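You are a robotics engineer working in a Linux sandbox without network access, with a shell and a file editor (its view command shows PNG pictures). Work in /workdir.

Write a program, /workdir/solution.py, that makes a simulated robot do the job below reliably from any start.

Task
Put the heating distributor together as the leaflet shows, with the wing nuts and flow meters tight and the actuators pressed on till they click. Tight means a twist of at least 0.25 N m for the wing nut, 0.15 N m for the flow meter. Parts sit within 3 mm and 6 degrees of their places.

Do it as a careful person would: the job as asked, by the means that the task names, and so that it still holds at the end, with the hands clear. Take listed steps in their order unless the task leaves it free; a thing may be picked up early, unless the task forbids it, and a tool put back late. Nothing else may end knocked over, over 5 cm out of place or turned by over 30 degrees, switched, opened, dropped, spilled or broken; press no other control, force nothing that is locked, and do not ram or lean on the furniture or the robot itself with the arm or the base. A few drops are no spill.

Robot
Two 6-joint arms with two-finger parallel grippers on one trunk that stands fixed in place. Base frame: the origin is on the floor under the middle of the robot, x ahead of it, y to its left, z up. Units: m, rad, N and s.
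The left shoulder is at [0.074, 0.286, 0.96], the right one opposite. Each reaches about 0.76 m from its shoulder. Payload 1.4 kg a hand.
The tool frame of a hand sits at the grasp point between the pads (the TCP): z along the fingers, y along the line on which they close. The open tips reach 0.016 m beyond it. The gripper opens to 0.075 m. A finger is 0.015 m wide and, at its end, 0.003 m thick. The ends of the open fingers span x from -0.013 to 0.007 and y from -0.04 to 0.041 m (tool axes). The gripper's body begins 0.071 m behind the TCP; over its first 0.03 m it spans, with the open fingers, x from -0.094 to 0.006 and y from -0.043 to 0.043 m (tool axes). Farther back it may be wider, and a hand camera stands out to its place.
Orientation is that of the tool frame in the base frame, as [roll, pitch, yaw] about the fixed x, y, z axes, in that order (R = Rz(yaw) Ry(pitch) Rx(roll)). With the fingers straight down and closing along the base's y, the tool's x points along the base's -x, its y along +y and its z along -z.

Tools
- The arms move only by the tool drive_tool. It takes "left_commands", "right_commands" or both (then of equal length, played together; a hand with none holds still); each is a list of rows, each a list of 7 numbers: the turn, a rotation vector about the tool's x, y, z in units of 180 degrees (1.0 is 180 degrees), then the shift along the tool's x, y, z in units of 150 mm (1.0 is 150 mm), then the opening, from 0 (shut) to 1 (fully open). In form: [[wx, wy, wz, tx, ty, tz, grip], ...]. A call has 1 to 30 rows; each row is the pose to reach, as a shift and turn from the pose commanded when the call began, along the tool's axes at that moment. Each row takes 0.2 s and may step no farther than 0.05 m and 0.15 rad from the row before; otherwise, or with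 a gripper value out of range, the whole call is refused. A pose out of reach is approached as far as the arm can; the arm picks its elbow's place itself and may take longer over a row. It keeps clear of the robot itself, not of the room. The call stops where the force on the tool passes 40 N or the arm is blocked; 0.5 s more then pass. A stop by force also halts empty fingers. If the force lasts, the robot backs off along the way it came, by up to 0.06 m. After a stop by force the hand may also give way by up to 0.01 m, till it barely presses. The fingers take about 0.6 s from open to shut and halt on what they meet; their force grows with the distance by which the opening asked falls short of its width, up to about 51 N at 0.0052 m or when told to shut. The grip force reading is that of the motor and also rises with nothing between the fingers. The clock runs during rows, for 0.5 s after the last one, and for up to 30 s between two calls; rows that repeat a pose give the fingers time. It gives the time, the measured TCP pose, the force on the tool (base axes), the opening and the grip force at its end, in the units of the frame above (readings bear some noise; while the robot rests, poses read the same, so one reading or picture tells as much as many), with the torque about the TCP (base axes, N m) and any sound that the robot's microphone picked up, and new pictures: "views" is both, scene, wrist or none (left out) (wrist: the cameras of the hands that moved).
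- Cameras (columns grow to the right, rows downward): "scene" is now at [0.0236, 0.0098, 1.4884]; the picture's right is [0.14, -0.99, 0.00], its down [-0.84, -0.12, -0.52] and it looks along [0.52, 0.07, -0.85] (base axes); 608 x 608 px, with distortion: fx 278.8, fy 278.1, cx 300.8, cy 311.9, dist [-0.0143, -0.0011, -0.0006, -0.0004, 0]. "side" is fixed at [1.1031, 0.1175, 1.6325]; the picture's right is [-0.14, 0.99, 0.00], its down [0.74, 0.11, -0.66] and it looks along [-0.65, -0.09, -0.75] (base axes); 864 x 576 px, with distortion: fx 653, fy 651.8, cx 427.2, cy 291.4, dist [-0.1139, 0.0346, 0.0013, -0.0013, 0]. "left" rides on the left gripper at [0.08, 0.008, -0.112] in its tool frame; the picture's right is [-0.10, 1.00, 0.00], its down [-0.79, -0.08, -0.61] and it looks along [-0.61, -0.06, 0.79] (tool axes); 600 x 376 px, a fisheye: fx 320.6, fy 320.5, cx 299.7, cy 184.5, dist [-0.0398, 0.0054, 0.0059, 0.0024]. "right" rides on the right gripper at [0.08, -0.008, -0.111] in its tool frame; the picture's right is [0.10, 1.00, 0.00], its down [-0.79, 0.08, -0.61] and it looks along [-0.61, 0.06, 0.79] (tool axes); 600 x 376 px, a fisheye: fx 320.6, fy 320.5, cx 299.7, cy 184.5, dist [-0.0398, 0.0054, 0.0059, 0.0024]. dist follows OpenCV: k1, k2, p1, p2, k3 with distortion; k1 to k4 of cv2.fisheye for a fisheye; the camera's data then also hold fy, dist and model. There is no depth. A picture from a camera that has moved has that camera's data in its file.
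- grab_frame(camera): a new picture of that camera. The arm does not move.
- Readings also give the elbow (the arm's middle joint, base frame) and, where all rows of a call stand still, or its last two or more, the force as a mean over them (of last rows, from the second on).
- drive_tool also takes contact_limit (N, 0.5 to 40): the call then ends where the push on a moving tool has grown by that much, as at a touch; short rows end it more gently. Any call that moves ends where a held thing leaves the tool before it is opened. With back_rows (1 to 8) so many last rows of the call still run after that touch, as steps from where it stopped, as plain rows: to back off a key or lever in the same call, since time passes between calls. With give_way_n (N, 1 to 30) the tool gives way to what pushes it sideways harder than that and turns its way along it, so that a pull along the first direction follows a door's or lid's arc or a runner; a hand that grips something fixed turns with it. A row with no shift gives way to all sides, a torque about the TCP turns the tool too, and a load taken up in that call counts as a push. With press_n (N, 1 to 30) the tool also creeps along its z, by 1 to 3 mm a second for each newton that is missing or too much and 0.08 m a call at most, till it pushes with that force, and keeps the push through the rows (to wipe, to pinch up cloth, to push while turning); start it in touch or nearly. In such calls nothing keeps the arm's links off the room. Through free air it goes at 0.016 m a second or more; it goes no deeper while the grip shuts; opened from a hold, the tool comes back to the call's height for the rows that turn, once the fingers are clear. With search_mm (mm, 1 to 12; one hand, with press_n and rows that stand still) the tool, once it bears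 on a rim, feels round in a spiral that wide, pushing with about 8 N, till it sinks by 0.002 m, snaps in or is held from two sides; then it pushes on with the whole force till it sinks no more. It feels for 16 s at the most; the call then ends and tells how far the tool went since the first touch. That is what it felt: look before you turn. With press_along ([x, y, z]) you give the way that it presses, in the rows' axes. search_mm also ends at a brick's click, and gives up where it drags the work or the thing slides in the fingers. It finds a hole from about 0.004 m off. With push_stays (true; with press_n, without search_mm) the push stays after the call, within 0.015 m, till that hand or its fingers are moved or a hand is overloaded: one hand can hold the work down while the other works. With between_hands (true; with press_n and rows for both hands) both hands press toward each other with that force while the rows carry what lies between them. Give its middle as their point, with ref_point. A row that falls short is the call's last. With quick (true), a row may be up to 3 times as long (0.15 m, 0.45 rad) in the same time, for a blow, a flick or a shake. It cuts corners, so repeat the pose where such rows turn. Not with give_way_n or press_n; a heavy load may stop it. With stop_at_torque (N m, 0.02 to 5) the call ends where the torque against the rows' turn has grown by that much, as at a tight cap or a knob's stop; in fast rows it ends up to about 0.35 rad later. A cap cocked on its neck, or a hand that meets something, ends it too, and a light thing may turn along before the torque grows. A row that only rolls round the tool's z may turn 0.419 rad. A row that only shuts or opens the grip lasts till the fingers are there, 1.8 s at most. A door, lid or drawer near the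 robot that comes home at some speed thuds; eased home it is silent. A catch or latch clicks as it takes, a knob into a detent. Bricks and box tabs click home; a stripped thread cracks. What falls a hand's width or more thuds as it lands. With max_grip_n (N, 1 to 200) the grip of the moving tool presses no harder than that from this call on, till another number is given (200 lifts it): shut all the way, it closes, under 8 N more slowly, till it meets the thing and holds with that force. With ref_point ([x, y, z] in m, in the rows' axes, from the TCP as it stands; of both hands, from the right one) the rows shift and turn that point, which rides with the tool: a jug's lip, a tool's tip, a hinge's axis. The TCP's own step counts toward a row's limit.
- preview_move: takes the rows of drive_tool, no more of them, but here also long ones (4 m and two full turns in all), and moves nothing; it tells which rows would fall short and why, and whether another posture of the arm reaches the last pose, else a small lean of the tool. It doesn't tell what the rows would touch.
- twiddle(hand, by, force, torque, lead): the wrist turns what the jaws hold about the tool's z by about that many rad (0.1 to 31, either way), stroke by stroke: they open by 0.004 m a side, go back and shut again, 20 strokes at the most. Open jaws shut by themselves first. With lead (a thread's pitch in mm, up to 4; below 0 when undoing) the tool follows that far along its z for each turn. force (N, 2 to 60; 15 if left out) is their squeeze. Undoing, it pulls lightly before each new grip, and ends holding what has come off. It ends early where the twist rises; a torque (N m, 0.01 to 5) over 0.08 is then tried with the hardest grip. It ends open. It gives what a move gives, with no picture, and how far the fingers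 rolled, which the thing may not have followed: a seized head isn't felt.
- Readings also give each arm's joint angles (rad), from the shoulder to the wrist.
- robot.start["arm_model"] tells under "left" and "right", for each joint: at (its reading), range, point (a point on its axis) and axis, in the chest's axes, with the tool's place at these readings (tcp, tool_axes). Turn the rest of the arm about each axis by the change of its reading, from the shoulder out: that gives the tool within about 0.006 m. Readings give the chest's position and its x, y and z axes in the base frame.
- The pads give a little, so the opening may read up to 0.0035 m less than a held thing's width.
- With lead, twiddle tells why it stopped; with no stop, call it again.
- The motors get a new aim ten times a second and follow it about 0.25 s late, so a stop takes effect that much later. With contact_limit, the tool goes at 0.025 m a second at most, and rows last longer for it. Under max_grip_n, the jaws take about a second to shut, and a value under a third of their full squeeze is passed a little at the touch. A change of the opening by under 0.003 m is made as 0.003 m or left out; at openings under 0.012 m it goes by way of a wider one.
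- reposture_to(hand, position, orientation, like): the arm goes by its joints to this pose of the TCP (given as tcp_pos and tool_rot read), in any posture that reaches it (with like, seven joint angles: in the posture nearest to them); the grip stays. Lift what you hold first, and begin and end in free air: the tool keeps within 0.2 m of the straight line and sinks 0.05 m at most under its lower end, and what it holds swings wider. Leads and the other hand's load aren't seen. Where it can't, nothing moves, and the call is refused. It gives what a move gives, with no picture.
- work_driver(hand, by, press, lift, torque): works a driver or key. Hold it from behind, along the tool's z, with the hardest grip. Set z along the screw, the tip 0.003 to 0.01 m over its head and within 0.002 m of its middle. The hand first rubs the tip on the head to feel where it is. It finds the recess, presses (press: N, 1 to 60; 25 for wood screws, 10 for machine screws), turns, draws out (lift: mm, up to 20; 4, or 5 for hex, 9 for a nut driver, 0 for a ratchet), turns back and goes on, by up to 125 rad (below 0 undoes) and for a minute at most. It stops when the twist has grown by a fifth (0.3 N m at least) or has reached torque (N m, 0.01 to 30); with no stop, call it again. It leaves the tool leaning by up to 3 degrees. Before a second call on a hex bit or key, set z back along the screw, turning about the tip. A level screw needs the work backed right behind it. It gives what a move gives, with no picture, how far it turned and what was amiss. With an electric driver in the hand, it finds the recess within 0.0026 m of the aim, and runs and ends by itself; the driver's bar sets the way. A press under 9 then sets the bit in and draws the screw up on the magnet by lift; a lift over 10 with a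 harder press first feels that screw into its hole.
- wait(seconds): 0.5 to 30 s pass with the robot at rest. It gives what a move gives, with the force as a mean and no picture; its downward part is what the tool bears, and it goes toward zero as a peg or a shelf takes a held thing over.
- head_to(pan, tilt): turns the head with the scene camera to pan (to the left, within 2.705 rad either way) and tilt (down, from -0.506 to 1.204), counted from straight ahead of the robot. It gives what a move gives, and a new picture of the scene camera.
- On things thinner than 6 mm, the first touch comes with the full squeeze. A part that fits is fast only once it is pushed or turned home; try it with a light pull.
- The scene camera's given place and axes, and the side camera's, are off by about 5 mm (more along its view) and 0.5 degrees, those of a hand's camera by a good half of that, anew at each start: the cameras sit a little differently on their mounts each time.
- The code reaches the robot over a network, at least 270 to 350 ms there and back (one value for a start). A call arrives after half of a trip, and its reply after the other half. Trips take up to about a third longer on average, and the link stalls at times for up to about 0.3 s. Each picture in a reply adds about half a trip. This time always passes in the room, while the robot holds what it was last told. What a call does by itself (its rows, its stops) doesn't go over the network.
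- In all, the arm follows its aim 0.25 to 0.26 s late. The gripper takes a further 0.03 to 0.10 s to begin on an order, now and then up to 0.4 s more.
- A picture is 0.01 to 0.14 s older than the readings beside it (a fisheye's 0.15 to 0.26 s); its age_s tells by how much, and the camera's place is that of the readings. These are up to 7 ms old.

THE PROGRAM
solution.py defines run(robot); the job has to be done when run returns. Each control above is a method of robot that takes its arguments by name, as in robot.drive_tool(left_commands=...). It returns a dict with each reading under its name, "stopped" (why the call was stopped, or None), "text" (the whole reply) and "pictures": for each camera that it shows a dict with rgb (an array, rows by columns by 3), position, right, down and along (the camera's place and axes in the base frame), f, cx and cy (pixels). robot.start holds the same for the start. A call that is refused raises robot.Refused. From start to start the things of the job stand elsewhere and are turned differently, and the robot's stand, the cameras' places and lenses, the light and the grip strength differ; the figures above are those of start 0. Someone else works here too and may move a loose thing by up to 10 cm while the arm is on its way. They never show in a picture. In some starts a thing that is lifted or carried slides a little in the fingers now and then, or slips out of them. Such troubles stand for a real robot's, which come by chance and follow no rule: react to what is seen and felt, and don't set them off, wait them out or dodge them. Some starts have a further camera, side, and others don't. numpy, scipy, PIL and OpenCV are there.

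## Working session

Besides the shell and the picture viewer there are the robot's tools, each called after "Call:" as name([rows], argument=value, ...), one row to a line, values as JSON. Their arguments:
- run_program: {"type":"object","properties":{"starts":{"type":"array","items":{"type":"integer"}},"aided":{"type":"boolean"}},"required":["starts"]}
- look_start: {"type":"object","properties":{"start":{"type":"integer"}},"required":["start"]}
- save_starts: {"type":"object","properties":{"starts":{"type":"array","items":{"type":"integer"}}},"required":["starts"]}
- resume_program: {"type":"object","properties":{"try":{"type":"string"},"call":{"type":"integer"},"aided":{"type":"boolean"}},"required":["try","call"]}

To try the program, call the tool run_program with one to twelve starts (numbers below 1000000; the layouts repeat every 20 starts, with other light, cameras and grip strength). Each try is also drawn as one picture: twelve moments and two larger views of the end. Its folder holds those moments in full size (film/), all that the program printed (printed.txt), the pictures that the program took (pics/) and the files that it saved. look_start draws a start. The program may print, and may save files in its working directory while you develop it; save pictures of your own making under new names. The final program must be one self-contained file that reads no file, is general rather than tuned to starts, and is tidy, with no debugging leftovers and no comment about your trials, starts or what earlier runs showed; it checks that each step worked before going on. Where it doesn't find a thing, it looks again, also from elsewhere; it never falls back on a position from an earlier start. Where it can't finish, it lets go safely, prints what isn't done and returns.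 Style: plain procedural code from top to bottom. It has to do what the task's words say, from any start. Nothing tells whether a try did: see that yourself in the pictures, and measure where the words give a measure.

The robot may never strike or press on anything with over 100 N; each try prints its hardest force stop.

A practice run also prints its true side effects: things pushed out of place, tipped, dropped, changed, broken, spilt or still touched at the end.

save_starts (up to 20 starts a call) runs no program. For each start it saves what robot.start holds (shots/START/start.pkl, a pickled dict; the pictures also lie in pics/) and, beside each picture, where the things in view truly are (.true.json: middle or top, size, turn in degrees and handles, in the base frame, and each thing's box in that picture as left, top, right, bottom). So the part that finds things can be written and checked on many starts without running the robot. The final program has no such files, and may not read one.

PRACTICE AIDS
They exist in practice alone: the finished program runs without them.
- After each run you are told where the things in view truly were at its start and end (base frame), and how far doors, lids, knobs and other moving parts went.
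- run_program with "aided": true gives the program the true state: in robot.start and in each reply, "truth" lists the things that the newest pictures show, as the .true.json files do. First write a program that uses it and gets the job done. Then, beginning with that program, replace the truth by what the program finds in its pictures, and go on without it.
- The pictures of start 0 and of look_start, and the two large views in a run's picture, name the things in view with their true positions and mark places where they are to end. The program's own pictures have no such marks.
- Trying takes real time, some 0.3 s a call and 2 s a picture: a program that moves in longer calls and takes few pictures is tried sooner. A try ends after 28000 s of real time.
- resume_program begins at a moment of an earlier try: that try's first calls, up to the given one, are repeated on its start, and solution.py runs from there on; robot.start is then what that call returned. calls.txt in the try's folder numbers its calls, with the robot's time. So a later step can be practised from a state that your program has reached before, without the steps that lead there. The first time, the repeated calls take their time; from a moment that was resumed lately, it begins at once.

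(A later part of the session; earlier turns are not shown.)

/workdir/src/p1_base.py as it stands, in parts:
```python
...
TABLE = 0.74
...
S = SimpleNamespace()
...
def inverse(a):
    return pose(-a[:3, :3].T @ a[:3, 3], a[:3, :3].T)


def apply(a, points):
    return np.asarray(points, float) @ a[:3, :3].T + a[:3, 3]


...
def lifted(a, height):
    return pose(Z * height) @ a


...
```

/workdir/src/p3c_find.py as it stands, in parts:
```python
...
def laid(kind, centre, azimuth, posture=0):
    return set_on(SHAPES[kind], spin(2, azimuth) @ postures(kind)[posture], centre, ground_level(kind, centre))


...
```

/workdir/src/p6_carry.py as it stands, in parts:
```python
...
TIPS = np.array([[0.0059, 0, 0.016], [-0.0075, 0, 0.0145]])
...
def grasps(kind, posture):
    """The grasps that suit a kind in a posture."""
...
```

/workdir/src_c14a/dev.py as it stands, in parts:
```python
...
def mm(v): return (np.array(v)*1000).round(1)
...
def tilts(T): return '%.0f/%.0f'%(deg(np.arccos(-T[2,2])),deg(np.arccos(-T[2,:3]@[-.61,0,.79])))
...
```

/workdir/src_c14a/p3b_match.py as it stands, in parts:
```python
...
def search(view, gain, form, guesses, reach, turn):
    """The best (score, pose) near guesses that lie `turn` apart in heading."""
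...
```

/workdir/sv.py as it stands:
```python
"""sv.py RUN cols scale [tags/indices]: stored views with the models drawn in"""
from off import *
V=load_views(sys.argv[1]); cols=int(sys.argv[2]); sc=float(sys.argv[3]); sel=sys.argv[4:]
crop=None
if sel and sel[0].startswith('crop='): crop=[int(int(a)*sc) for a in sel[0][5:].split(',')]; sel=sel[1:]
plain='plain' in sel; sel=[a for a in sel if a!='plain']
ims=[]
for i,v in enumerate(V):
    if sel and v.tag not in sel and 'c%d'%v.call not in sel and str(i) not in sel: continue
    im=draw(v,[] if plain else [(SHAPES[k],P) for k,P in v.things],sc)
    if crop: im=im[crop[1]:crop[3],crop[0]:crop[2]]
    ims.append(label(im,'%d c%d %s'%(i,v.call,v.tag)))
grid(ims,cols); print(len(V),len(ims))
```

Call:
run_program(starts=[612,615,632,635], aided=true)

```text
start 612: the program ran to its end; ended at 770 s after 275 calls; force stops 0; side effects: none; picture: runs/057_start612/film.png
truly, at the start (base frame, m): distributor stand middle [0.494, 0.139, 0.793], turned 1.0 degrees; red flow bar middle [0.466, 0.466, 0.788], turned 0.0 degrees; blue return bar middle [0.528, 0.618, 0.76], turned -130.0 degrees; clamp strap middle [0.505, 0.273, 0.747], turned -95.0 degrees; clamp strap middle [0.504, 0.387, 0.747], turned -103.0 degrees; wing nut middle [0.308, 0.261, 0.748], turned -114.0 degrees; wing nut middle [0.326, -0.094, 0.748], turned 8.0 degrees; flow meter middle [0.342, -0.187, 0.753], turned 140.0 degrees; valve actuator middle [0.547, -0.066, 0.76], turned -106.0 degrees; flow meter middle [0.529, -0.236, 0.753], turned -13.0 degrees; valve actuator middle [0.302, 0.147, 0.76], turned -28.0 degrees; flow meter middle [0.515, -0.133, 0.753], turned 105.0 degrees; valve actuator middle [0.634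, -0.1, 0.76], turned -75.0 degrees; thumb screw middle [0.35, -0.471, 0.762], turned -90.0 degrees; thumb screw middle [0.35, -0.429, 0.762], turned -90.0 degrees; thumb screw middle [0.35, -0.387, 0.762], turned -90.0 degrees
truly, at the end (base frame, m): distributor stand middle [0.494, 0.139, 0.793], turned 1.0 degrees; red flow bar middle [0.476, 0.194, 0.804], turned 1.0 degrees; blue return bar middle [0.528, 0.618, 0.76], turned -130.0 degrees; clamp strap middle [0.505, 0.273, 0.747], turned -95.0 degrees; clamp strap middle [0.504, 0.387, 0.747], turned -103.0 degrees; wing nut middle [0.327, 0.294, 0.751], turned 129.0 degrees; wing nut middle [0.334, -0.018, 0.751], turned 1.0 degrees; flow meter middle [0.342, -0.187, 0.753], turned 140.0 degrees; valve actuator middle [0.547, -0.066, 0.76], turned -106.0 degrees; flow meter middle [0.529, -0.236, 0.753], turned -13.0 degrees; valve actuator middle [0.402, -0.262, 0.76], turned -60.0 degrees; flow meter middle [0.515, -0.133, 0.753], turned 105.0 degrees; valve actuator middle [0.634, -0.1, 0.76], turned -75.0 degrees; bar rest middle [0.483, 0.51, 0.76], turned 0.0 degrees; thumb screw middle [0.35, -0.471, 0.762], turned -90.0 degrees; cable entry plate middle [0.325, -0.655, 0.753], turned -90.0 degrees

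start 615: the program ran to its end; ended at 692 s after 285 calls; force stops 0; side effects: none; picture: runs/057_start615/film.png
truly, at the start (base frame, m): distributor stand middle [0.594, 0.155, 0.793], turned -107.0 degrees; red flow bar middle [0.508, 0.393, 0.788], turned -13.0 degrees; blue return bar middle [0.609, 0.513, 0.765], turned 16.0 degrees; clamp strap middle [0.397, 0.23, 0.747], turned 6.0 degrees; clamp strap middle [0.43, 0.015, 0.747], turned 0.0 degrees; wing nut middle [0.378, 0.047, 0.748], turned 76.0 degrees; wing nut middle [0.38, -0.202, 0.748], turned 153.0 degrees; flow meter middle [0.536, -0.059, 0.753], turned 58.0 degrees; valve actuator middle [0.443, -0.179, 0.76], turned 80.0 degrees; flow meter middle [0.493, -0.307, 0.753], turned 30.0 degrees; valve actuator middle [0.403, -0.303, 0.76], turned 18.0 degrees; flow meter middle [0.383, -0.061, 0.753], turned 62.0 degrees; valve actuator middle [0.691, -0.183, 0.76], turned 130.0 degrees; meter holder middle [0.524, -0.175, 0.751], turned -97.0 degrees; bar rest middle [0.535, 0.432, 0.76], turned -13.0 degrees; thumb screw middle [0.45, -0.445, 0.762], turned -90.0 degrees
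truly, at the end (base frame, m): distributor stand middle [0.594, 0.155, 0.793], turned -107.0 degrees; red flow bar middle [0.652, 0.155, 0.804], turned -107.0 degrees; blue return bar middle [0.612, 0.512, 0.765], turned 17.0 degrees; clamp strap middle [0.397, 0.23, 0.747], turned 6.0 degrees; clamp strap middle [0.43, 0.015, 0.747], turned 0.0 degrees; wing nut middle [0.378, 0.047, 0.748], turned 76.0 degrees; wing nut middle [0.457, 0.297, 0.751], turned -30.0 degrees; flow meter middle [0.607, -0.144, 0.753], turned 61.0 degrees; valve actuator middle [0.443, -0.179, 0.76], turned 80.0 degrees; flow meter middle [0.493, -0.307, 0.753], turned 30.0 degrees; valve actuator middle [0.403, -0.303, 0.76], turned 18.0 degrees; flow meter middle [0.383, -0.061, 0.753], turned 62.0 degrees; valve actuator middle [0.611, -0.26, 0.76], turned 1.0 degrees; bar rest middle [0.536, 0.431, 0.76], turned -14.0 degrees; thumb screw middle [0.45, -0.529, 0.762], turned -90.0 degrees; thumb screw middle [0.45, -0.571, 0.762], turned -90.0 degrees

start 632: the program ran to its end; ended at 435 s after 183 calls; force stops 0; side effects: none; picture: runs/057_start632/film.png
truly, at the start (base frame, m): distributor stand middle [0.494, 0.139, 0.793], turned 1.0 degrees; red flow bar middle [0.466, 0.466, 0.788], turned 0.0 degrees; blue return bar middle [0.528, 0.618, 0.76], turned -130.0 degrees; clamp strap middle [0.505, 0.273, 0.747], turned -95.0 degrees; clamp strap middle [0.504, 0.387, 0.747], turned -103.0 degrees; wing nut middle [0.308, 0.261, 0.748], turned -114.0 degrees; wing nut middle [0.326, -0.094, 0.748], turned 8.0 degrees; flow meter middle [0.342, -0.187, 0.753], turned 140.0 degrees; valve actuator middle [0.547, -0.066, 0.76], turned -106.0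 degrees; flow meter middle [0.529, -0.236, 0.753], turned -13.0 degrees; valve actuator middle [0.302, 0.147, 0.76], turned -28.0 degrees; flow meter middle [0.515, -0.133, 0.753], turned 105.0 degrees; valve actuator middle [0.634, -0.1, 0.76], turned -75.0 degrees; thumb screw middle [0.35, -0.471, 0.762], turned -90.0 degrees; thumb screw middle [0.35, -0.429, 0.762], turned -90.0 degrees; thumb screw middle [0.35, -0.387, 0.762], turned -90.0 degrees
truly, at the end (base frame, m): distributor stand middle [0.494, 0.139, 0.793], turned 1.0 degrees; red flow bar middle [0.476, 0.193, 0.804], turned 1.0 degrees; blue return bar middle [0.528, 0.618, 0.76], turned -130.0 degrees; clamp strap middle [0.505, 0.273, 0.747], turned -95.0 degrees; clamp strap middle [0.504, 0.387, 0.747], turned -103.0 degrees; wing nut middle [0.335, 0.299, 0.751], turned -1.0 degrees; wing nut middle [0.326, -0.094, 0.748], turned 8.0 degrees; flow meter middle [0.342, -0.187, 0.753], turned 140.0 degrees; valve actuator middle [0.547, -0.066, 0.76], turned -106.0 degrees; flow meter middle [0.529, -0.236, 0.753], turned -13.0 degrees; valve actuator middle [0.342, -0.022, 0.76], turned 90.0 degrees; flow meter middle [0.515, -0.133, 0.753], turned 105.0 degrees; valve actuator middle [0.634, -0.1, 0.76], turned -75.0 degrees; bar rest middle [0.483, 0.51, 0.76], turned 0.0 degrees; thumb screw middle [0.35, -0.471, 0.762], turned -90.0 degrees; cable entry plate middle [0.325, -0.655, 0.753], turned -90.0 degrees

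start 635: the program ran to its end; ended at 805 s after 320 calls; force stops 0; side effects: none; picture: runs/057_start635/film.png
truly, at the start (base frame, m): distributor stand middle [0.594, 0.155, 0.793], turned -107.0 degrees; red flow bar middle [0.508, 0.393, 0.788], turned -13.0 degrees; blue return bar middle [0.609, 0.513, 0.765], turned 16.0 degrees; clamp strap middle [0.397, 0.23, 0.747], turned 6.0 degrees; clamp strap middle [0.43, 0.015, 0.747], turned 0.0 degrees; wing nut middle [0.378, 0.047, 0.748], turned 76.0 degrees; wing nut middle [0.38, -0.202, 0.748], turned 153.0 degrees; flow meter middle [0.536, -0.059, 0.753], turned 58.0 degrees; valve actuator middle [0.443, -0.179, 0.76], turned 80.0 degrees; flow meter middle [0.493, -0.307, 0.753], turned 30.0 degrees; valve actuator middle [0.403, -0.303, 0.76], turned 18.0 degrees; flow meter middle [0.383, -0.061, 0.753], turned 62.0 degrees; valve actuator middle [0.691, -0.183, 0.76], turned 130.0 degrees; meter holder middle [0.524, -0.175, 0.751], turned -97.0 degrees; bar rest middle [0.535, 0.432, 0.76], turned -13.0 degrees; thumb screw middle [0.45, -0.445, 0.762], turned -90.0 degrees
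truly, at the end (base frame, m): distributor stand middle [0.594, 0.155, 0.793], turned -107.0 degrees; red flow bar middle [0.652, 0.155, 0.804], turned -107.0 degrees; blue return bar middle [0.609, 0.513, 0.765], turned 16.0 degrees; clamp strap middle [0.397, 0.23, 0.747], turned 6.0 degrees; clamp strap middle [0.43, 0.015, 0.747], turned 0.0 degrees; wing nut middle [0.461, 0.259, 0.751], turned -30.0 degrees; wing nut middle [0.608, -0.261, 0.747], turned -149.0 degrees; flow meter middle [0.608, -0.182, 0.753], turned 61.0 degrees; valve actuator middle [0.443, -0.179, 0.76], turned 80.0 degrees; flow meter middle [0.493, -0.307, 0.753], turned 30.0 degrees; valve actuator middle [0.403, -0.303, 0.76], turned 18.0 degrees; flow meter middle [0.383, -0.061, 0.753], turned 62.0 degrees; valve actuator middle [0.459, -0.103, 0.76], turned 151.0 degrees; bar rest middle [0.535, 0.432, 0.76], turned -13.0 degrees; thumb screw middle [0.45, -0.529, 0.762], turned -90.0 degrees; thumb screw middle [0.45, -0.571, 0.762], turned -90.0 degrees
```

```bash
cd /workdir; for s in 612 615 632 635; do echo == $s; awk '/checkpoint cal/{f=1} f' runs/057_start$s/log.txt | grep -E "UPSIDE|FETCH|SETBACK|GAVE|plan |laid|locate nut|aside|DONE|gone" | grep -v "^ " | cut -c1-130 | head -42; done
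```

```text
== 612
[61 t170] UPSIDE 0 2 4.0110321044921875
[80 t209] laid ([0.332, 0.298, 0.748], -147.0, 90)
[82 t214] locate nut 0.91 0.81 107 0 [-6.5 -3.8 -2.5] mm [24.  13.7  0.3] deg
[82 t214] UPSIDE 0 2 4.0
[87 t225] SETBACK the nut does not lie as expected 
[88 t229] UPSIDE 4 2 None
[88 t229] SETBACK 'NoneType' object has no attribute 'hand' EXC Traceback (most recent call last):
[88 t229] UPSIDE 4 2 None
[88 t229] SETBACK 'NoneType' object has no attribute 'hand' EXC Traceback (most recent call last):
[88 t229] GAVE UP 'NoneType' object has no attribute 'hand'
[88 t229] plan nut left 2  0.041 [-3.  8. 16.]  26/12 -> 51/89 [0.3377 0.2987 0.742 ] 9.2
[107 t275] laid ([0.327, 0.294, 0.751], 129.0, 0)
[109 t281] locate nut 0.63 0.57 22 5 [98.2 97.1 20.4] mm [-177.8  -27.9   -0. ] deg
[111 t288] locate nut 0.22 0.37 24 5 [-2.4  2.5  1.1] mm [ 0.  0. -1.] deg
[111 t288] plan nut left 4 rough 0.017 [ 3. -0.  2.]  17/54 -> 17/54 [0.34   0.3    0.7612] 33.9
[113 t297] SETBACK the nut does not lie as expected 
[113 t297] plan nut right 2  0.041 [-0.  8. 21.]  45/83 -> 31/8 [ 0.3387 -0.0577  0.742 ] 8.9
[118 t318] SETBACK the nut is not where it was 
[120 t325] locate nut 0.86 0.79 101 0 [-0.4 -0.6  0.3] mm [ 0.  -0.1 -0.3] deg
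[120 t325] plan nut right 2  0.041 [-0.  9. 19.]  30/68 -> 31/7 [ 0.3375 -0.0556  0.744 ] 9.4
[138 t366] laid ([0.338, -0.058, 0.751], 7.0, 0)
[140 t371] locate nut 0.45 0.56 52 1 [-0.6  6.4  0.1] mm [  0.1  -0.  -19.3] deg
[140 t371] plan nut left 1  0.016 [ 2.  0. 18.]  5/43 -> 5/43 [0.3903 0.1375 0.8375] 4.1
[145 t390] SETBACK the nut is not where it was 
[145 t390] GAVE UP the nut is not where it was
[145 t390] aside actuator right False [ 0.3773 -0.2731  0.7601]
[159 t430] RESYNC right -> [ -3.2  -5.6 -10.8] mm [-1.5  0.8 -0. ] deg False ['move_aside', 'pick', 'shift']
[167 t453] laid ([0.402, -0.262, 0.76], -60.0, 90)
[169 t456] locate nut 0.00 -0.20 0 1 [ 0. -0.  0.] mm [ 0.  0. -0.] deg
[171 t461] locate nut 0.00 -0.20 0 1 [0. 0. 0.] mm [0. 0. 0.] deg
[173 t467] locate nut 0.00 -0.20 0 1 [0. 0. 0.] mm [0. 0. 0.] deg
[179 t490] locate nut 0.49 0.46 51 1 [-0.4 -0.6  0.4] mm [ 0.  -0.1 -6.1] deg
[181 t496] locate nut 0.51 0.55 52 1 [ 1.   1.8 -0.2] mm [ 0.1  0.1 -6.9] deg
[181 t496] aside nut left False [ 0.34 -0.02  0.74]
[195 t525] laid ([0.334, -0.018, 0.751], 1.0, 0)
[200 t543] locate nut 0.43 0.58 49 1 [-3.2  5.5 -0.2] mm [ 0.1 -0.1  0.4] deg
[212 t591] stock: gone nut [0.4429 0.4099 0.7498] ([0.327, 0.294, 0.751], 129.0, 0)
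[214 t598] locate nut 0.12 -0.08 7 4 [ 2.1  0.5 -1.7] mm [-0.  -0.4  0.6] deg
[216 t605] locate nut 0.35 0.00 24 4 [-1.7  0.5 -1.7] mm [-0.1 -1.1 -3.2] deg
[219 t618] locate nut 0.13 -0.07 8 4 [ 0.1 -2.5 -0.8] mm [-0.1 -0.9 -1.2] deg
[225 t640] locate nut 0.10 -0.13 6 5 [-3.1  2.4 -0.4] mm [ 0.   0.  -1.7] deg
[227 t648] locate nut 0.06 -0.09 2 5 [-0.3 -0.  -0. ] mm [-0.  0. -0.] deg
== 615
[59 t173] UPSIDE 0 2 4.0
[69 t199] SETBACK the nut is not where it was 
[72 t209] locate nut 0.69 0.75 82 0 [-0.8 -1.7  0.5] mm [-0.  -0.1 -0.8] deg
[72 t209] UPSIDE 0 2 5.135620594024658
[83 t231] SETBACK the nut slipped from the fingers 
[87 t240] locate nut 0.66 0.80 76 3 [-2.1 -1.5  0.7] mm [  7.8  15.2 -10.7] deg
[87 t240] UPSIDE 3 2 None
[87 t240] SETBACK 'NoneType' object has no attribute 'hand' EXC Traceback (most recent call last):
[87 t240] GAVE UP 'NoneType' object has no attribute 'hand'
[87 t240] plan nut right 3  0.041 [ 3.  9. 11.]  24/62 -> 25/63 [ 0.4353 -0.1092  0.7482] 19.3
[98 t263] SETBACK the nut slipped from the fingers 
[102 t271] locate nut 0.73 0.78 81 2 [2.  6.9 3.9] mm [-22.2  16.4 -10.2] deg
[102 t271] plan nut right 3  0.041 [ 0. 10.  6.]  25/63 -> 25/63 [ 0.4047 -0.1481  0.7517] 28.0
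[125 t322] laid ([0.4, -0.14, 0.747], -152.0, 118)
[128 t331] locate nut 0.68 0.49 77 2 [-1.2  1.  -0.2] mm [ 0.3 -0.6 -2. ] deg
[128 t331] plan nut left 2  0.041 [-0. 13. 16.]  50/88 -> 39/4 [0.3956 0.5025 0.744 ] 16.6
[152 t394] SETBACK the nut slipped from the fingers 
[156 t406] locate nut 0.00 -0.20 0 0 [0. 0. 0.] mm [0. 0. 0.] deg
[158 t414] locate nut 0.70 0.82 70 3 [23.2 -9.5 -0.1] mm [16.1 -6.  13.7] deg
[158 t414] plan nut left 3 rough 0.038 [ 5. 10.  5.]  36/74 -> 36/74 [0.46   0.3106 0.7482] 25.2
[177 t464] laid ([0.461, 0.311, 0.751], 55.0, 0)
[179 t472] locate nut 0.53 0.64 58 1 [ 2.1  1.2 -8.2] mm [-86.5 -29.6  29.4] deg
[179 t472] plan nut left 1  0.016 [-5.  0. 18.]  35/73 -> 35/73 [0.624  0.2547 0.8375] 5.7
[188 t490] FETCHED 1 ([0.46, 0.312, 0.789], 55.0, 0)
[194 t506] laid ([0.457, 0.297, 0.751], -30.0, 0)
[196 t511] locate nut 0.66 0.74 75 1 [-1.1 -2.1 -0.4] mm [ 0.1 -0.  -0.6] deg
[196 t511] aside meter right False [ 0.5823 -0.124   0.7531]
[208 t542] RESYNC right -> [-1.1 -0.6 -6.1] mm [-0.3  0.4  0. ] deg False ['move_aside', 'pick', 'shift']
[215 t555] laid ([0.607, -0.144, 0.753], 61.0, 90)
[217 t560] aside actuator right True [ 0.61   -0.2338  0.7601]
[230 t584] RESYNC right -> [-5.1 -0.3 -9.3] mm [-0.2  1.2  0.1] deg False ['move_aside', 'pick', 'shift']
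[232 t589] RESYNC right -> [-4.4 -1.  -7.5] mm [-0.   1.3 -0. ] deg False ['move_aside', 'lay', 'travel']
[237 t599] laid ([0.611, -0.26, 0.76], 1.0, 90)
[241 t609] plan red bar left 1  0.027 [-0. -3. 34.]  41/78 -> 40/78 [0.6452 0.1381 0.807 ] 12.1
[278 t676] DONE red bar ([0.652, 0.155, 0.804], -107.0, 0)
[280 t682] SETBACK 'NoneType' object has no attribute 'hand' EXC Traceback (most recent call last):
[283 t688] SETBACK 'NoneType' object has no attribute 'hand' EXC Traceback (most recent call last):
[285 t691] SETBACK 'NoneType' object has no attribute 'hand' EXC Traceback (most recent call last):
[285 t691] GAVE UP 'NoneType' object has no attribute 'hand'
== 632
[60 t171] UPSIDE 0 2 4.083342552185059
[79 t210] laid ([0.337, 0.295, 0.748], -150.0, 90)
[81 t215] locate nut 0.81 0.84 94 4 [-1.9 -5.8 -3.5] mm [33.9 -0.4  2.3] deg
[81 t215] UPSIDE 4 2 None
[81 t215] SETBACK 'NoneType' object has no attribute 'hand' EXC Traceback (most recent call last):
[81 t215] UPSIDE 4 2 None
[81 t215] SETBACK 'NoneType' object has no attribute 'hand' EXC Traceback (most recent call last):
[81 t215] UPSIDE 4 2 None
[81 t215] SETBACK 'NoneType' object has no attribute 'hand' EXC Traceback (most recent call last):
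[81 t215] GAVE UP 'NoneType' object has no attribute 'hand'
[81 t215] plan nut left 2  0.041 [-3.  8. 16.]  23/15 -> 51/89 [0.3377 0.2987 0.742 ] 9.1
[101 t260] SETBACK the nut slipped from the fingers 
[105 t270] locate nut 0.59 0.54 68 1 [10.   9.3 -8.3] mm [103.6  -7.7  88.9] deg
[105 t270] plan nut left 1  0.016 [-3.  0. 17.]  5/33 -> 5/33 [0.3899 0.1367 0.8375] 4.1
[114 t287] FETCHED 1 ([0.332, 0.306, 0.784], 54.0, 0)
[120 t301] laid ([0.335, 0.299, 0.751], -1.0, 0)
[122 t303] locate nut 0.79 0.65 89 1 [-2.5 -0.3 -0.4] mm [-0.  -0.   0.2] deg
[122 t303] aside actuator right False [ 0.3137 -0.02    0.7601]
[137 t342] RESYNC right -> [-2.2 -3.6 -9.9] mm [-1.3  0.6 -0. ] deg False ['move_aside', 'pick', 'shift']
[145 t361] laid ([0.342, -0.022, 0.76], 90.0, 90)
[150 t376] plan red bar left 1  0.034 [-8.  0.  6.]  5/43 -> 5/43 [0.4937 0.194  0.807 ] 4.1
[177 t423] DONE red bar ([0.476, 0.193, 0.804], 1.0, 0)
[179 t429] SETBACK 'NoneType' object has no attribute 'hand' EXC Traceback (most recent call last):
[181 t432] SETBACK 'NoneType' object has no attribute 'hand' EXC Traceback (most recent call last):
[183 t435] SETBACK 'NoneType' object has no attribute 'hand' EXC Traceback (most recent call last):
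[183 t435] GAVE UP 'NoneType' object has no attribute 'hand'
== 635
[61 t185] UPSIDE 0 2 4.0
[70 t210] SETBACK the nut is not where it was 
[73 t220] locate nut 0.68 0.76 78 0 [-1.1 -0.5  0.2] mm [-0.1  0.  -0.4] deg
[73 t220] UPSIDE 0 2 4.94032621383667
[90 t259] laid ([0.608, -0.261, 0.747], -149.0, 118)
[93 t268] locate nut 0.65 0.61 71 2 [-1.3  0.1 -1.2] mm [-1.   1.9  0.4] deg
[93 t268] UPSIDE 2 5 None
[93 t268] SETBACK 'NoneType' object has no attribute 'hand' EXC Traceback (most recent call last):
[93 t268] UPSIDE 0 2 4.0
[113 t318] laid ([0.462, 0.299, 0.747], 91.0, 118)
[115 t322] locate nut 0.69 0.76 77 2 [-0.2 -0.5  0.7] mm [-0.5 -0.   0.4] deg
[115 t322] UPSIDE 2 5 4.099999904632568
[139 t372] laid ([0.464, 0.298, 0.751], -1.0, 180)
[141 t378] locate nut 0.75 0.59 60 5 [ 2.3 -1.2  0.6] mm [ 0.1  0.  -1.5] deg
[143 t381] locate nut 0.88 0.61 83 5 [-3.6  9.5 13. ] mm [-88.  -22.7 -24.8] deg
[143 t381] UPSIDE seen 5 ([0.464, 0.298, 0.751], -1.0, 180)
[143 t381] plan nut left 4  0.041 [-0.  2.  4.]  15/53 -> 15/53 [0.46   0.3    0.7612] 40.8
[150 t407] SETBACK the nut is not where it was 
[153 t417] locate nut 0.80 0.60 64 5 [-1.  -0.2  0. ] mm [ 0.  -0.   0.1] deg
[153 t417] plan nut left 4  0.041 [0. 0. 5.]  0/38 -> 0/38 [0.46   0.22   0.7612] 43.7
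[173 t472] laid ([0.461, 0.22, 0.751], 60.0, 180)
[175 t475] locate nut 0.50 0.57 55 5 [-0.6  1.2 -0.3] mm [0.  0.  0.7] deg
[175 t475] plan nut left 3  0.041 [-0.  7.  6.]  50/88 -> 12/25 [0.4681 0.2153 0.7517] 32.6
[198 t526] SETBACK the nut slipped from the fingers 
[201 t533] locate nut 0.56 0.58 61 5 [-3.2 -4.4 13.1] mm [101.3  11.9  82.5] deg
[201 t533] plan nut left 4  0.041 [0. 1. 5.]  5/33 -> 5/33 [0.46   0.26   0.7612] 41.8
[222 t587] laid ([0.461, 0.259, 0.751], -30.0, 180)
[225 t595] locate nut 0.70 0.65 65 5 [-0.1 -0.  -0.1] mm [ 0.2 -0.1  1.1] deg
[225 t595] plan nut left 3  0.041 [-0.  7.  6.]  50/88 -> 12/25 [0.4681 0.2153 0.7517] 32.8
[227 t610] SETBACK the nut is not where it was 
[227 t610] GAVE UP the nut is not where it was
[229 t618] locate nut 0.63 0.65 69 5 [-0.1 -0.2  0. ] mm [ 0.2 -0.1 -0.9] deg
[229 t618] aside meter right False [ 0.5823 -0.164   0.7531]
[241 t648] RESYNC right -> [-3.  -2.4 -7.7] mm [-0.5  0.7 -0.1] deg False ['move_aside', 'pick', 'shift']
[248 t663] laid ([0.608, -0.182, 0.753], 61.0, 90)
[250 t667] aside actuator right True [ 0.4731 -0.0773  0.7601]
[263 t691] RESYNC right -> [-3.6 -1.1 -8.2] mm [-0.4  1.2  0. ] deg False ['move_aside', 'pick', 'shift']
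[265 t698] RESYNC right -> [-3.6  1.  -5.2] mm [0.2 0.9 0.2] deg False ['move_aside', 'lay', 'travel']
[270 t708] laid ([0.459, -0.103, 0.76], 151.0, 90)
[274 t721] plan red bar left 1  0.027 [-0. -3. 34.]  41/79 -> 40/78 [0.6451 0.1385 0.807 ] 12.1
[314 t791] DONE red bar ([0.652, 0.155, 0.804], -107.0, 0)
[316 t798] SETBACK 'NoneType' object has no attribute 'hand' EXC Traceback (most recent call last):
```

```bash
cd /workdir && for s in 612 615 635; do echo == $s; awk '/checkpoint cal/{f=1} f' runs/057_start$s/log.txt | grep -B3 -E "not where it was|slipped" | grep -v "^ " | cut -c1-170 | head -40; done; python3 sv.py 057_start612 3 0.8 c109 c111 c113 c118 c140 c145
```

```text
== 612
[116 t317] OFF right [-5.2 -1.9 -3.7] mm [-0.7  0.7 -0.2] deg
[117 t318] RESYNC right -> [-6.2 -1.9 -6.1] mm [-0.8  0.9  0.1] deg False ['pick', 'approach', 'travel']
[118 t318] track nut 0.21 0.20 24 shown 1.00 0 [1.9 2.  1.4] mm [-0.1  0.1 -3.1] deg
[118 t318] SETBACK the nut is not where it was 
--
[140 t371] locate nut 0.45 0.56 52 1 [-0.6  6.4  0.1] mm [  0.1  -0.  -19.3] deg
[140 t371] plan nut left 1  0.016 [ 2.  0. 18.]  5/43 -> 5/43 [0.3903 0.1375 0.8375] 4.1
[145 t390] track nut 0.00 -0.20 0 shown 1.00 1 [0. 0. 0.] mm [0. 0. 0.] deg
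[145 t390] SETBACK the nut is not where it was 
[145 t390] GAVE UP the nut is not where it was
== 615
[63 t190] track nut 0.53 0.31 57 shown 1.00 0 [ 0.9 -3.8 -0.2] mm [-0.3  0.1 -0.3] deg
[66 t195] track nut 0.39 0.15 44 shown 1.00 0 [ 1.  -2.3 -0.1] mm [-0.2 -0.1  1.4] deg
[69 t199] track nut 0.37 0.07 37 shown 1.00 0 [-0.8  0.7 -0.8] mm [-0.1 -0.3 -4. ] deg
[69 t199] SETBACK the nut is not where it was 
--
[80 t225] at grasp [1.1 0.7 0.3] mm [-0.2  0.2  1.2] deg
[81 t228] closed 0.0402 7.6 ([1.0, 0.4, 0.5], [-0.04, -0.06, 0.0])
[82 t228]    >> drive_tool {} stopped in row 5 (right hand): the held thing left the tool; the commanded pose is now the measured one | 
[83 t231] SETBACK the nut slipped from the fingers 
--
[95 t256] at grasp [0.4 0.  1.5] mm [ 0.7 -0.1  0.8] deg
[96 t259] closed 0.0403 4.6 ([0.8, -0.5, 0.0], [0.02, -0.02, -0.01])
[97 t259]    >> drive_tool {} stopped in row 5 (right hand): the held thing left the tool; the commanded pose is now the measured one | 
[98 t263] SETBACK the nut slipped from the fingers 
--
[146 t373] OFF left [-2.1  1.9 -7. ] mm [0.5 0.5 0. ] deg
[147 t374] RESYNC left -> [-1.7  2.  -6.8] mm [0.5 0.5 0. ] deg False ['fetch', 'pick', 'shift']
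[151 t390]    >> drive_tool {} stopped in row 6 (left hand): the held thing left the tool; the commanded pose is now the measured one | 
[152 t394] SETBACK the nut slipped from the fingers 
== 635
[65 t202] track nut 0.54 0.32 58 shown 1.00 0 [ 0.2 -0.9  0.1] mm [-0.   0.  -0.9] deg
[68 t207] track nut 0.46 0.16 52 shown 1.00 0 [-0.   0.2  0.5] mm [-0.  -0.  -0.3] deg
[70 t210] track nut 0.28 0.18 26 shown 1.00 0 [ 0.8 -0.8 -0. ] mm [ 0.  -0.  -0.2] deg
[70 t210] SETBACK the nut is not where it was 
--
[145 t399] track nut 0.39 0.29 44 shown 1.00 5 [-0.4  0.3 -0.1] mm [-0.  -0.1 -0.9] deg
[148 t404] track nut 0.40 0.18 45 shown 1.00 5 [-0.3 -0.2 -0.2] mm [ 0.  -0.1 -0.3] deg
[150 t407] track nut 0.29 0.08 32 shown 1.00 5 [-0.9  0.4  0.1] mm [ 0. -0.  2.] deg
[150 t407] SETBACK the nut is not where it was 
--
[195 t518] at grasp [-1.1  0.3  0.8] mm [0.4 0.1 0. ] deg
[196 t521] closed 0.0414 6.3 ([0.4, 0.6, -1.1], [0.05, -0.05, 0.01])
[197 t521]    >> drive_tool {} stopped in row 8 (left hand): the held thing left the tool; the commanded pose is now the measured one | 
[198 t526] SETBACK the nut slipped from the fingers 
--
[225 t595] locate nut 0.70 0.65 65 5 [-0.1 -0.  -0.1] mm [ 0.2 -0.1  1.1] deg
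[225 t595] plan nut left 3  0.041 [-0.  7.  6.]  50/88 -> 12/25 [0.4681 0.2153 0.7517] 32.8
[227 t610] track nut 0.30 0.18 35 shown 1.00 5 [ 0.2 -1.2 -0.3] mm [ 0.  -0.  -0.6] deg
[227 t610] SETBACK the nut is not where it was 
[227 t610] GAVE UP the nut is not where it was
83 6
```

View /workdir/v/a.png

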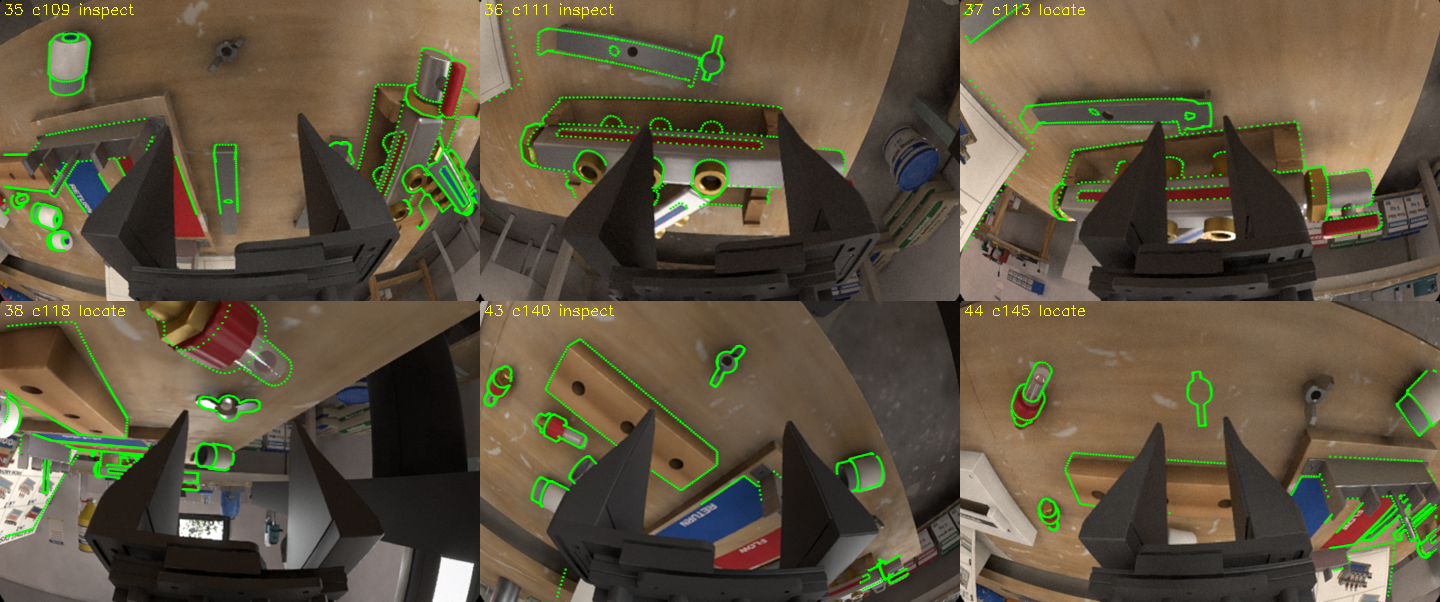

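```bash
cd /workdir && cat > t_gent.py <<'EOF'
import glob,re
rows=[]
for f in sorted(glob.glob('runs/05[3-7]_start*/log.txt')):
    L=open(f).read().split('\n'); plan=tr=''
    for i,l in enumerate(L):
        if re.search(r'\] (plan|aside|UPSIDE) ',l): plan=l
        if '] track nut' in l: tr=l
        m=re.search(r'\[(\d+) t\d+\] closed (\S+) (\S+)',l)
        if m and 'nut' in plan+tr[:0] or m and 'UPSIDE' in plan:
            if float(m[3])<25 and float(m[2])>.003:
                out='?'
                for k in L[i+1:i+60]:
                    if 'slipped' in k: out='SLIP+%d'%(int(k[1:].split()[0])-int(m[1])); break
                    if 'missed' in k: out='missed'; break
                    if '] laid' in k: out='ok'; break
                po=re.search(r'shown \S+ (\d)',tr)[1]; t=re.search(r'\] +(\d+/\d+) ->',plan); at=re.search(r'at grasp (\[.*?\]) mm (\[.*?\])',L[i-1])
                rows.append((po,'rough' in plan or 'True' in plan,out,f[5:17],m[1],m[2],m[3],t and t[1],at and at[1]+at[2]))
import collections
print(sorted(collections.Counter((r[0],r[1],r[2] if r[2][:4]!='SLIP' else 'early' if int(r[2][5:])<4 else 'late') for r in rows).items()))
for r in rows:
    if r[2]!='ok': print(*r)
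import numpy as np
print(np.percentile([float(r[5]) for r in rows if r[2]=='ok' and not r[1]],[5,25,50,75,95]))
EOF
python3 t_gent.py | cut -c1-700 | head -40
```

```text
[(('0', False, 'early'), 6), (('0', False, 'ok'), 38), (('0', True, 'early'), 1), (('0', True, 'ok'), 3), (('1', True, 'early'), 1), (('1', True, 'ok'), 1), (('2', False, 'late'), 1), (('2', False, 'ok'), 23), (('3', False, 'early'), 1), (('3', False, 'late'), 5), (('3', False, 'missed'), 1), (('3', False, 'ok'), 7), (('3', True, 'ok'), 3), (('4', False, 'early'), 4), (('4', False, 'late'), 3), (('4', False, 'ok'), 6), (('4', True, 'ok'), 2), (('5', False, 'early'), 1), (('5', False, 'ok'), 2)]
0 False SLIP+2 053_start502 265 0.0398 6.4 30/68 [ 0.9 -0.7  3. ][0.3 0.4 0.3]
4 False SLIP+2 053_start502 559 0.0401 10.3 40/78 [ 1.  -0.8  1.3][-0.1  0.1  0.4]
4 False SLIP+6 053_start502 579 0.0405 5.7 40/78 [ 2.5 -0.3  0.8][ 0.1 -0.4 -0.2]
3 False missed 053_start507 427 0.026 6.3 35/5 [ 3.7  4.9 -3.8][-0.3 -1.1 -1.1]
4 False SLIP+2 053_start507 680 0.0387 9.3 41/78 [0.3 0.1 0.4][-0.1  0.1 -0.2]
3 False SLIP+5 053_start508 365 0.0403 6.9 10/28 [0.7 0.3 0.7][ 0.  -0.8  0. ]
3 False SLIP+7 053_start512 282 0.0402 10.3 24/14 [-0.6  0.1 -1.5][-1.  1.  1.]
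3 False SLIP+5 053_start515 332 0.0406 6.1 34/5 [-0.4  0.6  0.6][-0.7 -0.2 -0.9]
0 False SLIP+2 053_start515 503 0.0403 5.5 30/68 [-0.7  0.4  1.1][0.1 0.6 0.2]
4 False SLIP+2 053_start515 531 0.0402 10.4 50/87 [-0.4 -0.8  0.8][-0.8  0.1 -1.9]
4 False SLIP+4 053_start516 536 0.0401 9.8 30/68 [ 1.3 -0.3  1.3][-0.5 -0.2 -0.5]
3 False SLIP+6 053_start516 793 0.0403 10.5 40/78 [1.5 0.2 2.3][-0.  -0.4 -0.1]
0 False SLIP+2 055_start602 236 0.0394 5.6 30/68 [ 2.5 -1.5  2.1][0.3 0.7 0.1]
4 False SLIP+2 055_start602 425 0.04 9.7 40/78 [ 2.  -1.5  0.5][1.2 0.  0.1]
0 False SLIP+3 055_start606 201 0.0408 5.5 10/28 [ 0.4 -0.6  0.2][ 0.3  0.2 -0.5]
0 True SLIP+2 055_start606 607 0.0417 19.0 6/32 [ 0.7  0.1 -0.5][ 0.2 -0.3 -0.2]
1 True SLIP+3 055_start606 1125 0.0386 6.0 38/76 [1.1 0.  0.2][0.  0.3 0.4]
3 False SLIP+5 056_start632 94 0.0401 11.7 50/88 [ 1.6 -1.6  0.4][ 0.1 -0.  -0.7]
0 False SLIP+2 056_start635 77 0.0409 10.7 40/78 [2.1 1.  1.3][-0.8  0.3 -0.3]
0 False SLIP+2 057_start615 81 0.0402 7.6 None [1.1 0.7 0.3][-0.2  0.2  1.2]
3 False SLIP+2 057_start615 96 0.0403 4.6 24/62 [0.4 0.  1.5][ 0.7 -0.1  0.8]
2 False SLIP+7 057_start615 145 0.0412 6.1 50/88 [5.1 0.1 2.9][-0.2 -0.6 -0.3]
4 False SLIP+5 057_start632 96 0.04 11.2 23/15 [-0.1  1.6  0.9][-1.   0.4 -0.2]
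5 False SLIP+2 057_start635 196 0.0414 6.3 50/88 [-1.1  0.3  0.8][0.4 0.1 0. ]
[0.039725 0.0403   0.0411   0.0413   0.0414  ]
```

```bash
cd /workdir && grep -n "def nut_shape" -A10 src/p2_shapes.py; grep -n "def finger_shape" -A10 src/p2_shapes.py; cat > t3.py <<'EOF'
exec(open("off.py").read())
S.things=[]
def margin(p): return min(0.0062-p[0],0.0153+0.11*p[0]-p[2],0.81*p[0]-0.585*p[2]+0.0146)
for po in (0,3,2):
    P=laid('nut',np.array([.4,0,0]),0,po); tips=apply(P,[(0,s*.0209,.017) for s in(-1,1)]); print(po,mm(tips-[.4,0,TABLE]))
    for g in grasps('nut',po)[::2]:
        T=P@g.tool; low=(apply(T,TIPS)[:,2].min()-TABLE); T=lifted(T,-low); c=apply(T,TIPS); c=c[c[:,2].argmin()]
        print('  ',tilts(T),'low',mm(low),'corner-tip',mm((c-tips[0])[:2]@P[:2,2]),mm([margin(p) for p in apply(inverse(T),tips)]),end=';')
    print()
EOF
python3 t3.py | cut -c1-1500; sed -i "s/if r\[2\]!='ok': print/if r[2]=='ok' and r[0] in '34': print/" t_gent.py; python3 t_gent.py | cut -c1-200 | tail -20
```

```text
101:def nut_shape():
102-    """Like the other small parts: origin in the middle of the underside, axis along z. Wings along x."""
103-    outline = [(7, 2.3), (17.3, 7.8), (20.7, 16.5), (17.7, 21.2), (12, 20.2), (6, 9.5)]
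104-    wings = [solid([(side * x, y, z) for x, z in outline for y in (-2.1, 2.1)], STEEL, 1.2) for side in (-1, 1)]
105-    return shape([rod([(8.2, 0), (8.2, 9.2)], STEEL, pitch=1.5)] + wings)
106-
107-
108-def meter_shape():
109-    return shape([rod([(5.9, 0), (6.8, 1), (6.8, 11)], BRASS, sides=14), rod([(11.6, 11), (11.6, 16)], BRASS, sides=12),
110-                  rod([(11.5, 16), (13, 17.5), (13, 32.5), (11.5, 34)], RED),
111-                  rod([(7.2, 34), (7.2, 62), (5.2, 64)], GLASS, sides=14)])
121:def finger_shape(width):
122-    """Both fingers in the tool frame at an opening in mm."""
123-    tip = [(5.9, 0, 16), (5.9, 3, 16), (-7.5, 0, 14.5), (-7.5, 2, 14.5)]
124-    knee = [(7, 0, -11), (-25.9, 0, -11), (6.1, 7.6, -11), (-25.9, 4, -11)]
125-    root = [(7, 4, -50), (7.1, 22.5, -50), (-54, 0, -50), (-54, 20, -50)]
126-    return shape([solid([(x, side * (width / 2 + y), z) for x, y, z in corners], HAND, pitch)
127-                  for side in (-1, 1) for corners, pitch in ((tip + knee, 1.5), (knee + root, 3))])
128-
129-
130-@functools.lru_cache(None)
131-def palm_shape(width):
0 [[  6.4   0.  -12.6]
 [  6.4   0.   29.2]]
   55/18 low 0.8 corner-tip -5.4 [-12.5  -7.1];   50/13 low 0.8 corner-tip -4.4 [-12.9  -5.8];   45/8 low 0.8 corner-tip -3.6 [-13.   -4.3];   40/4 low 0.8 corner-tip -2.9 [-12.9  -2.8];   35/4 low 0.8 corner-tip -2.3 [-12.6  -1.2];   30/8 low 0.8 corner-tip -0.5 [-11.7  -0.5];   25/13 low 0.8 corner-tip 0.1 [-12.1   1.3];   20/18 low 0.8 corner-tip 2.8 [-13.    1.1];   15/23 low 0.8 corner-tip 3.3 [-13.1   3. ];   10/28 low 0.8 corner-tip 3.8 [-13.    4.9];   5/33 low 0.8 corner-tip -9.1 [-13.    6.8];   0/38 low 0.8 corner-tip -8.4 [-13.6   8.7];   5/43 low 0.8 corner-tip -7.8 [-14.1  10.6];   10/48 low 0.8 corner-tip -7.2 [-14.3  12.4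];   15/53 low 0.8 corner-tip -6.6 [-14.3  14.2];   20/58 low 0.8 corner-tip -5.0 [-13.7  13.2];   25/63 low 0.8 corner-tip -4.4 [-13.2  11.2];   30/68 low 0.8 corner-tip -3.8 [-12.6   9.2];   35/73 low 0.8 corner-tip -3.2 [-11.8   7.2];   40/78 low 0.8 corner-tip -2.6 [-10.7   5.3];   45/83 low 0.8 corner-tip -1.9 [-9.5  3.5];   50/88 low 0.8 corner-tip -1.2 [-8.6  1.7];   55/93 low 0.8 corner-tip -0.3 [-9.9  0.1];   60/98 low 0.8 corner-tip 0.7 [-11.   -1.3];
3 [[  6.4   6.2 -11.7]
 [  6.4  -6.2  28.2]]
   55/18 low 0.7 corner-tip -5.4 [-11.6  -6.3];   50/13 low 0.7 corner-tip -4.4 [-12.   -5.1];   45/8 low 0.7 corner-tip -3.6 [-12.1  -3.7];   40/4 low 0.7 corner-tip -2.9 [-12.   -2.2];   35/4 low 0.7 corner-tip -2.3 [-11.8  -0.6];   30/8 low 0.7 corner-tip -0.5 [-10.8   0. ];   25/13 low 0.7 corner-tip 0.1 [-11.2   1.7];   20/18 low 0.7 corner-tip 2.8 [-12.1   1.5];   15/23 low 0.7 corner-tip 3.3 [-12.2   3.3];   10/28 low 0.7 corner-tip 3.8 [-12.    5.1];   5/33 low 0.7 corner-tip -9.1 [-12.    6.9];   0/38 low 0.7 corner-tip -8.4 [-12.7   8.7];   5/43 low 0.7 corner-tip -7.8 [-13.1  10.5];   10/48 low 0.7 corner-tip -7.2 [-13.4  12.3];   15/53 low 0.7 corner-tip -6.6 [-13.4  13.9];   20/58 low 0.7 corner-tip -5.0 [-12.8  12.9];   25/63 low 0.7 corner-tip -4.4 [-12.4  11. ];   30/68 low 0.7 corner-tip -3.8 [-11.8   9.1];   35/73 low 0.7 corner-tip -3.2 [-11.1   7.2];   40/78 low 0.7 corner-tip -2.6 [-10.1   5.4];   45/83 low 0.7 corner-tip -1.9 [-8.9  3.6];   50/88 low 0.7 corner-tip -1.2 [-7.9  2. ];   55/93 low 0.7 corner-tip -0.3 [-9.1  0.5];   60/98 low 0.7 corner-tip 0.7 [-10.2  -0.9];
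2 [[ -4.    0.  -14.7]
 [ 15.3   0.   22.3]]
   55/18 low 0.5 corner-tip 0.2 [-14.7   6.4];   50/13 low 0.5 corner-tip 4.0 [-14.3   6.1];   45/8 low 0.5 corner-tip 4.5 [-14.8   7.9];   40/4 low 0.5 corner-tip 6.2 [-16.2   8.8];   35/4 low 0.5 corner-tip 6.5 [-16.6  10.7];   30/8 low 0.5 corner-tip 6.9 [-16.7  12.5];   25/13 low 0.5 corner-tip 7.2 [-16.7  14.1];   20/18 low 0.5 corner-tip 7.5 [-16.4  12.4];   15/23 low 0.5 corner-tip 7.8 [-16.   10.7];   10/28 low 0.5 corner-tip 8.1 [-15.4   9. ];   5/33 low 0.5 corner-tip 1.9 [-14.8  11.6];   0/38 low 0.5 corner-tip 3.1 [-14.4  10.3];   5/43 low 0.5 corner-tip 3.5 [-13.8   8.3];   10/48 low 0.5 corner-tip 3.8 [-13.1   6.2];   15/53 low 0.5 corner-tip 5.0 [-11.8   5.2];   20/58 low 0.5 corner-tip 5.3 [-10.7   3.3];   25/63 low 0.5 corner-tip 5.6 [-11.6   1.5];   30/68 low 0.5 corner-tip 5.9 [-12.8  -0.3];   35/73 low 0.5 corner-tip 6.2 [-13.9  -1.9];   40/78 low 0.5 corner-tip 6.6 [-14.8  -3.5];   45/83 low 0.5 corner-tip 6.9 [-15.6  -4.9];   50/88 low 0.5 corner-tip 7.3 [-16.3  -6.2];   55/93 low 0.5 corner-tip 7.8 [-16.8  -7.3];   60/98 low 0.5 corner-tip 8.3 [-17.1  -8.2];
[(('0', False, 'early'), 6), (('0', False, 'ok'), 38), (('0', True, 'early'), 1), (('0', True, 'ok'), 3), (('1', True, 'early'), 1), (('1', True, 'ok'), 1), (('2', False, 'late'), 1), (('2', False, 'o
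3 False ok 053_start501 246 0.0403 9.7 35/5 [0.7 0.1 0.8][ 0.3 -0.3 -0.1]
4 True ok 053_start507 609 0.0097 8.5 44/82 [-0.6 -0.1 -0.5][ 0.3  0.3 -0.1]
4 False ok 053_start507 634 0.0403 7.1 40/78 [ 0.9 -1.   0.6][ 0.2 -0.4 -0.4]
4 False ok 053_start508 524 0.0403 8.2 35/5 [-0.5  0.1  0.1][ 0.1 -0.1 -0.3]
4 False ok 053_start510 530 0.0403 10.0 24/14 [-0.4  0.2 -0.5][-0.3  0.5  0.7]
3 True ok 053_start511 401 0.0099 6.4 38/76 [-0.2  0.4  0. ][ 0.1 -0.1 -0.2]
4 False ok 053_start511 420 0.0402 10.3 20/18 [-0.5 -0.1  0.4][ 0.1 -0.2  1. ]
3 True ok 053_start516 476 0.0422 9.7 8/42 [0.9 0.1 1.9][-0.4 -0.   0.2]
4 False ok 055_start602 444 0.0403 6.1 30/68 [ 2.2 -0.8  2.6][ 0.1 -0.6  0.4]
3 False ok 055_start605 344 0.0403 5.9 45/83 [ 0.9 -0.9  1.3][ 0.3 -0.5 -0.4]
3 False ok 055_start605 484 0.0403 6.6 10/27 [-0.4  0.4  1.4][ 0.1 -0.1 -1.1]
3 False ok 055_start606 453 0.0394 5.3 30/68 [ 0.1  0.2 -0.2][-0.   0.2  0. ]
4 True ok 055_start606 673 0.0031 8.2 29/12 [-0.1  0.2 -0.2][ 0.3 -0.2  0.3]
3 False ok 055_start616 486 0.0401 7.9 39/77 [ 2.4 -0.2 -0.3][-0.6  0.8 -0.3]
3 False ok 055_start618 425 0.0403 4.5 10/28 [ 0.4  0.3 -0.6][ 0.1 -0.1  0.9]
3 False ok 056_start615 106 0.0402 8.1 36/73 [ 0.8 -0.6  1.9][ 0.1  0.2 -0.1]
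4 False ok 057_start612 100 0.0405 6.1 26/12 [-0.2  0.5  1. ][-0.   1.5 -1. ]
3 True ok 057_start615 170 0.025 1.2 36/74 [ 3.8 -1.5  2.6][ 0.1  0.5 -1. ]
[0.039725 0.0403   0.0411   0.0413   0.0414  ]
```

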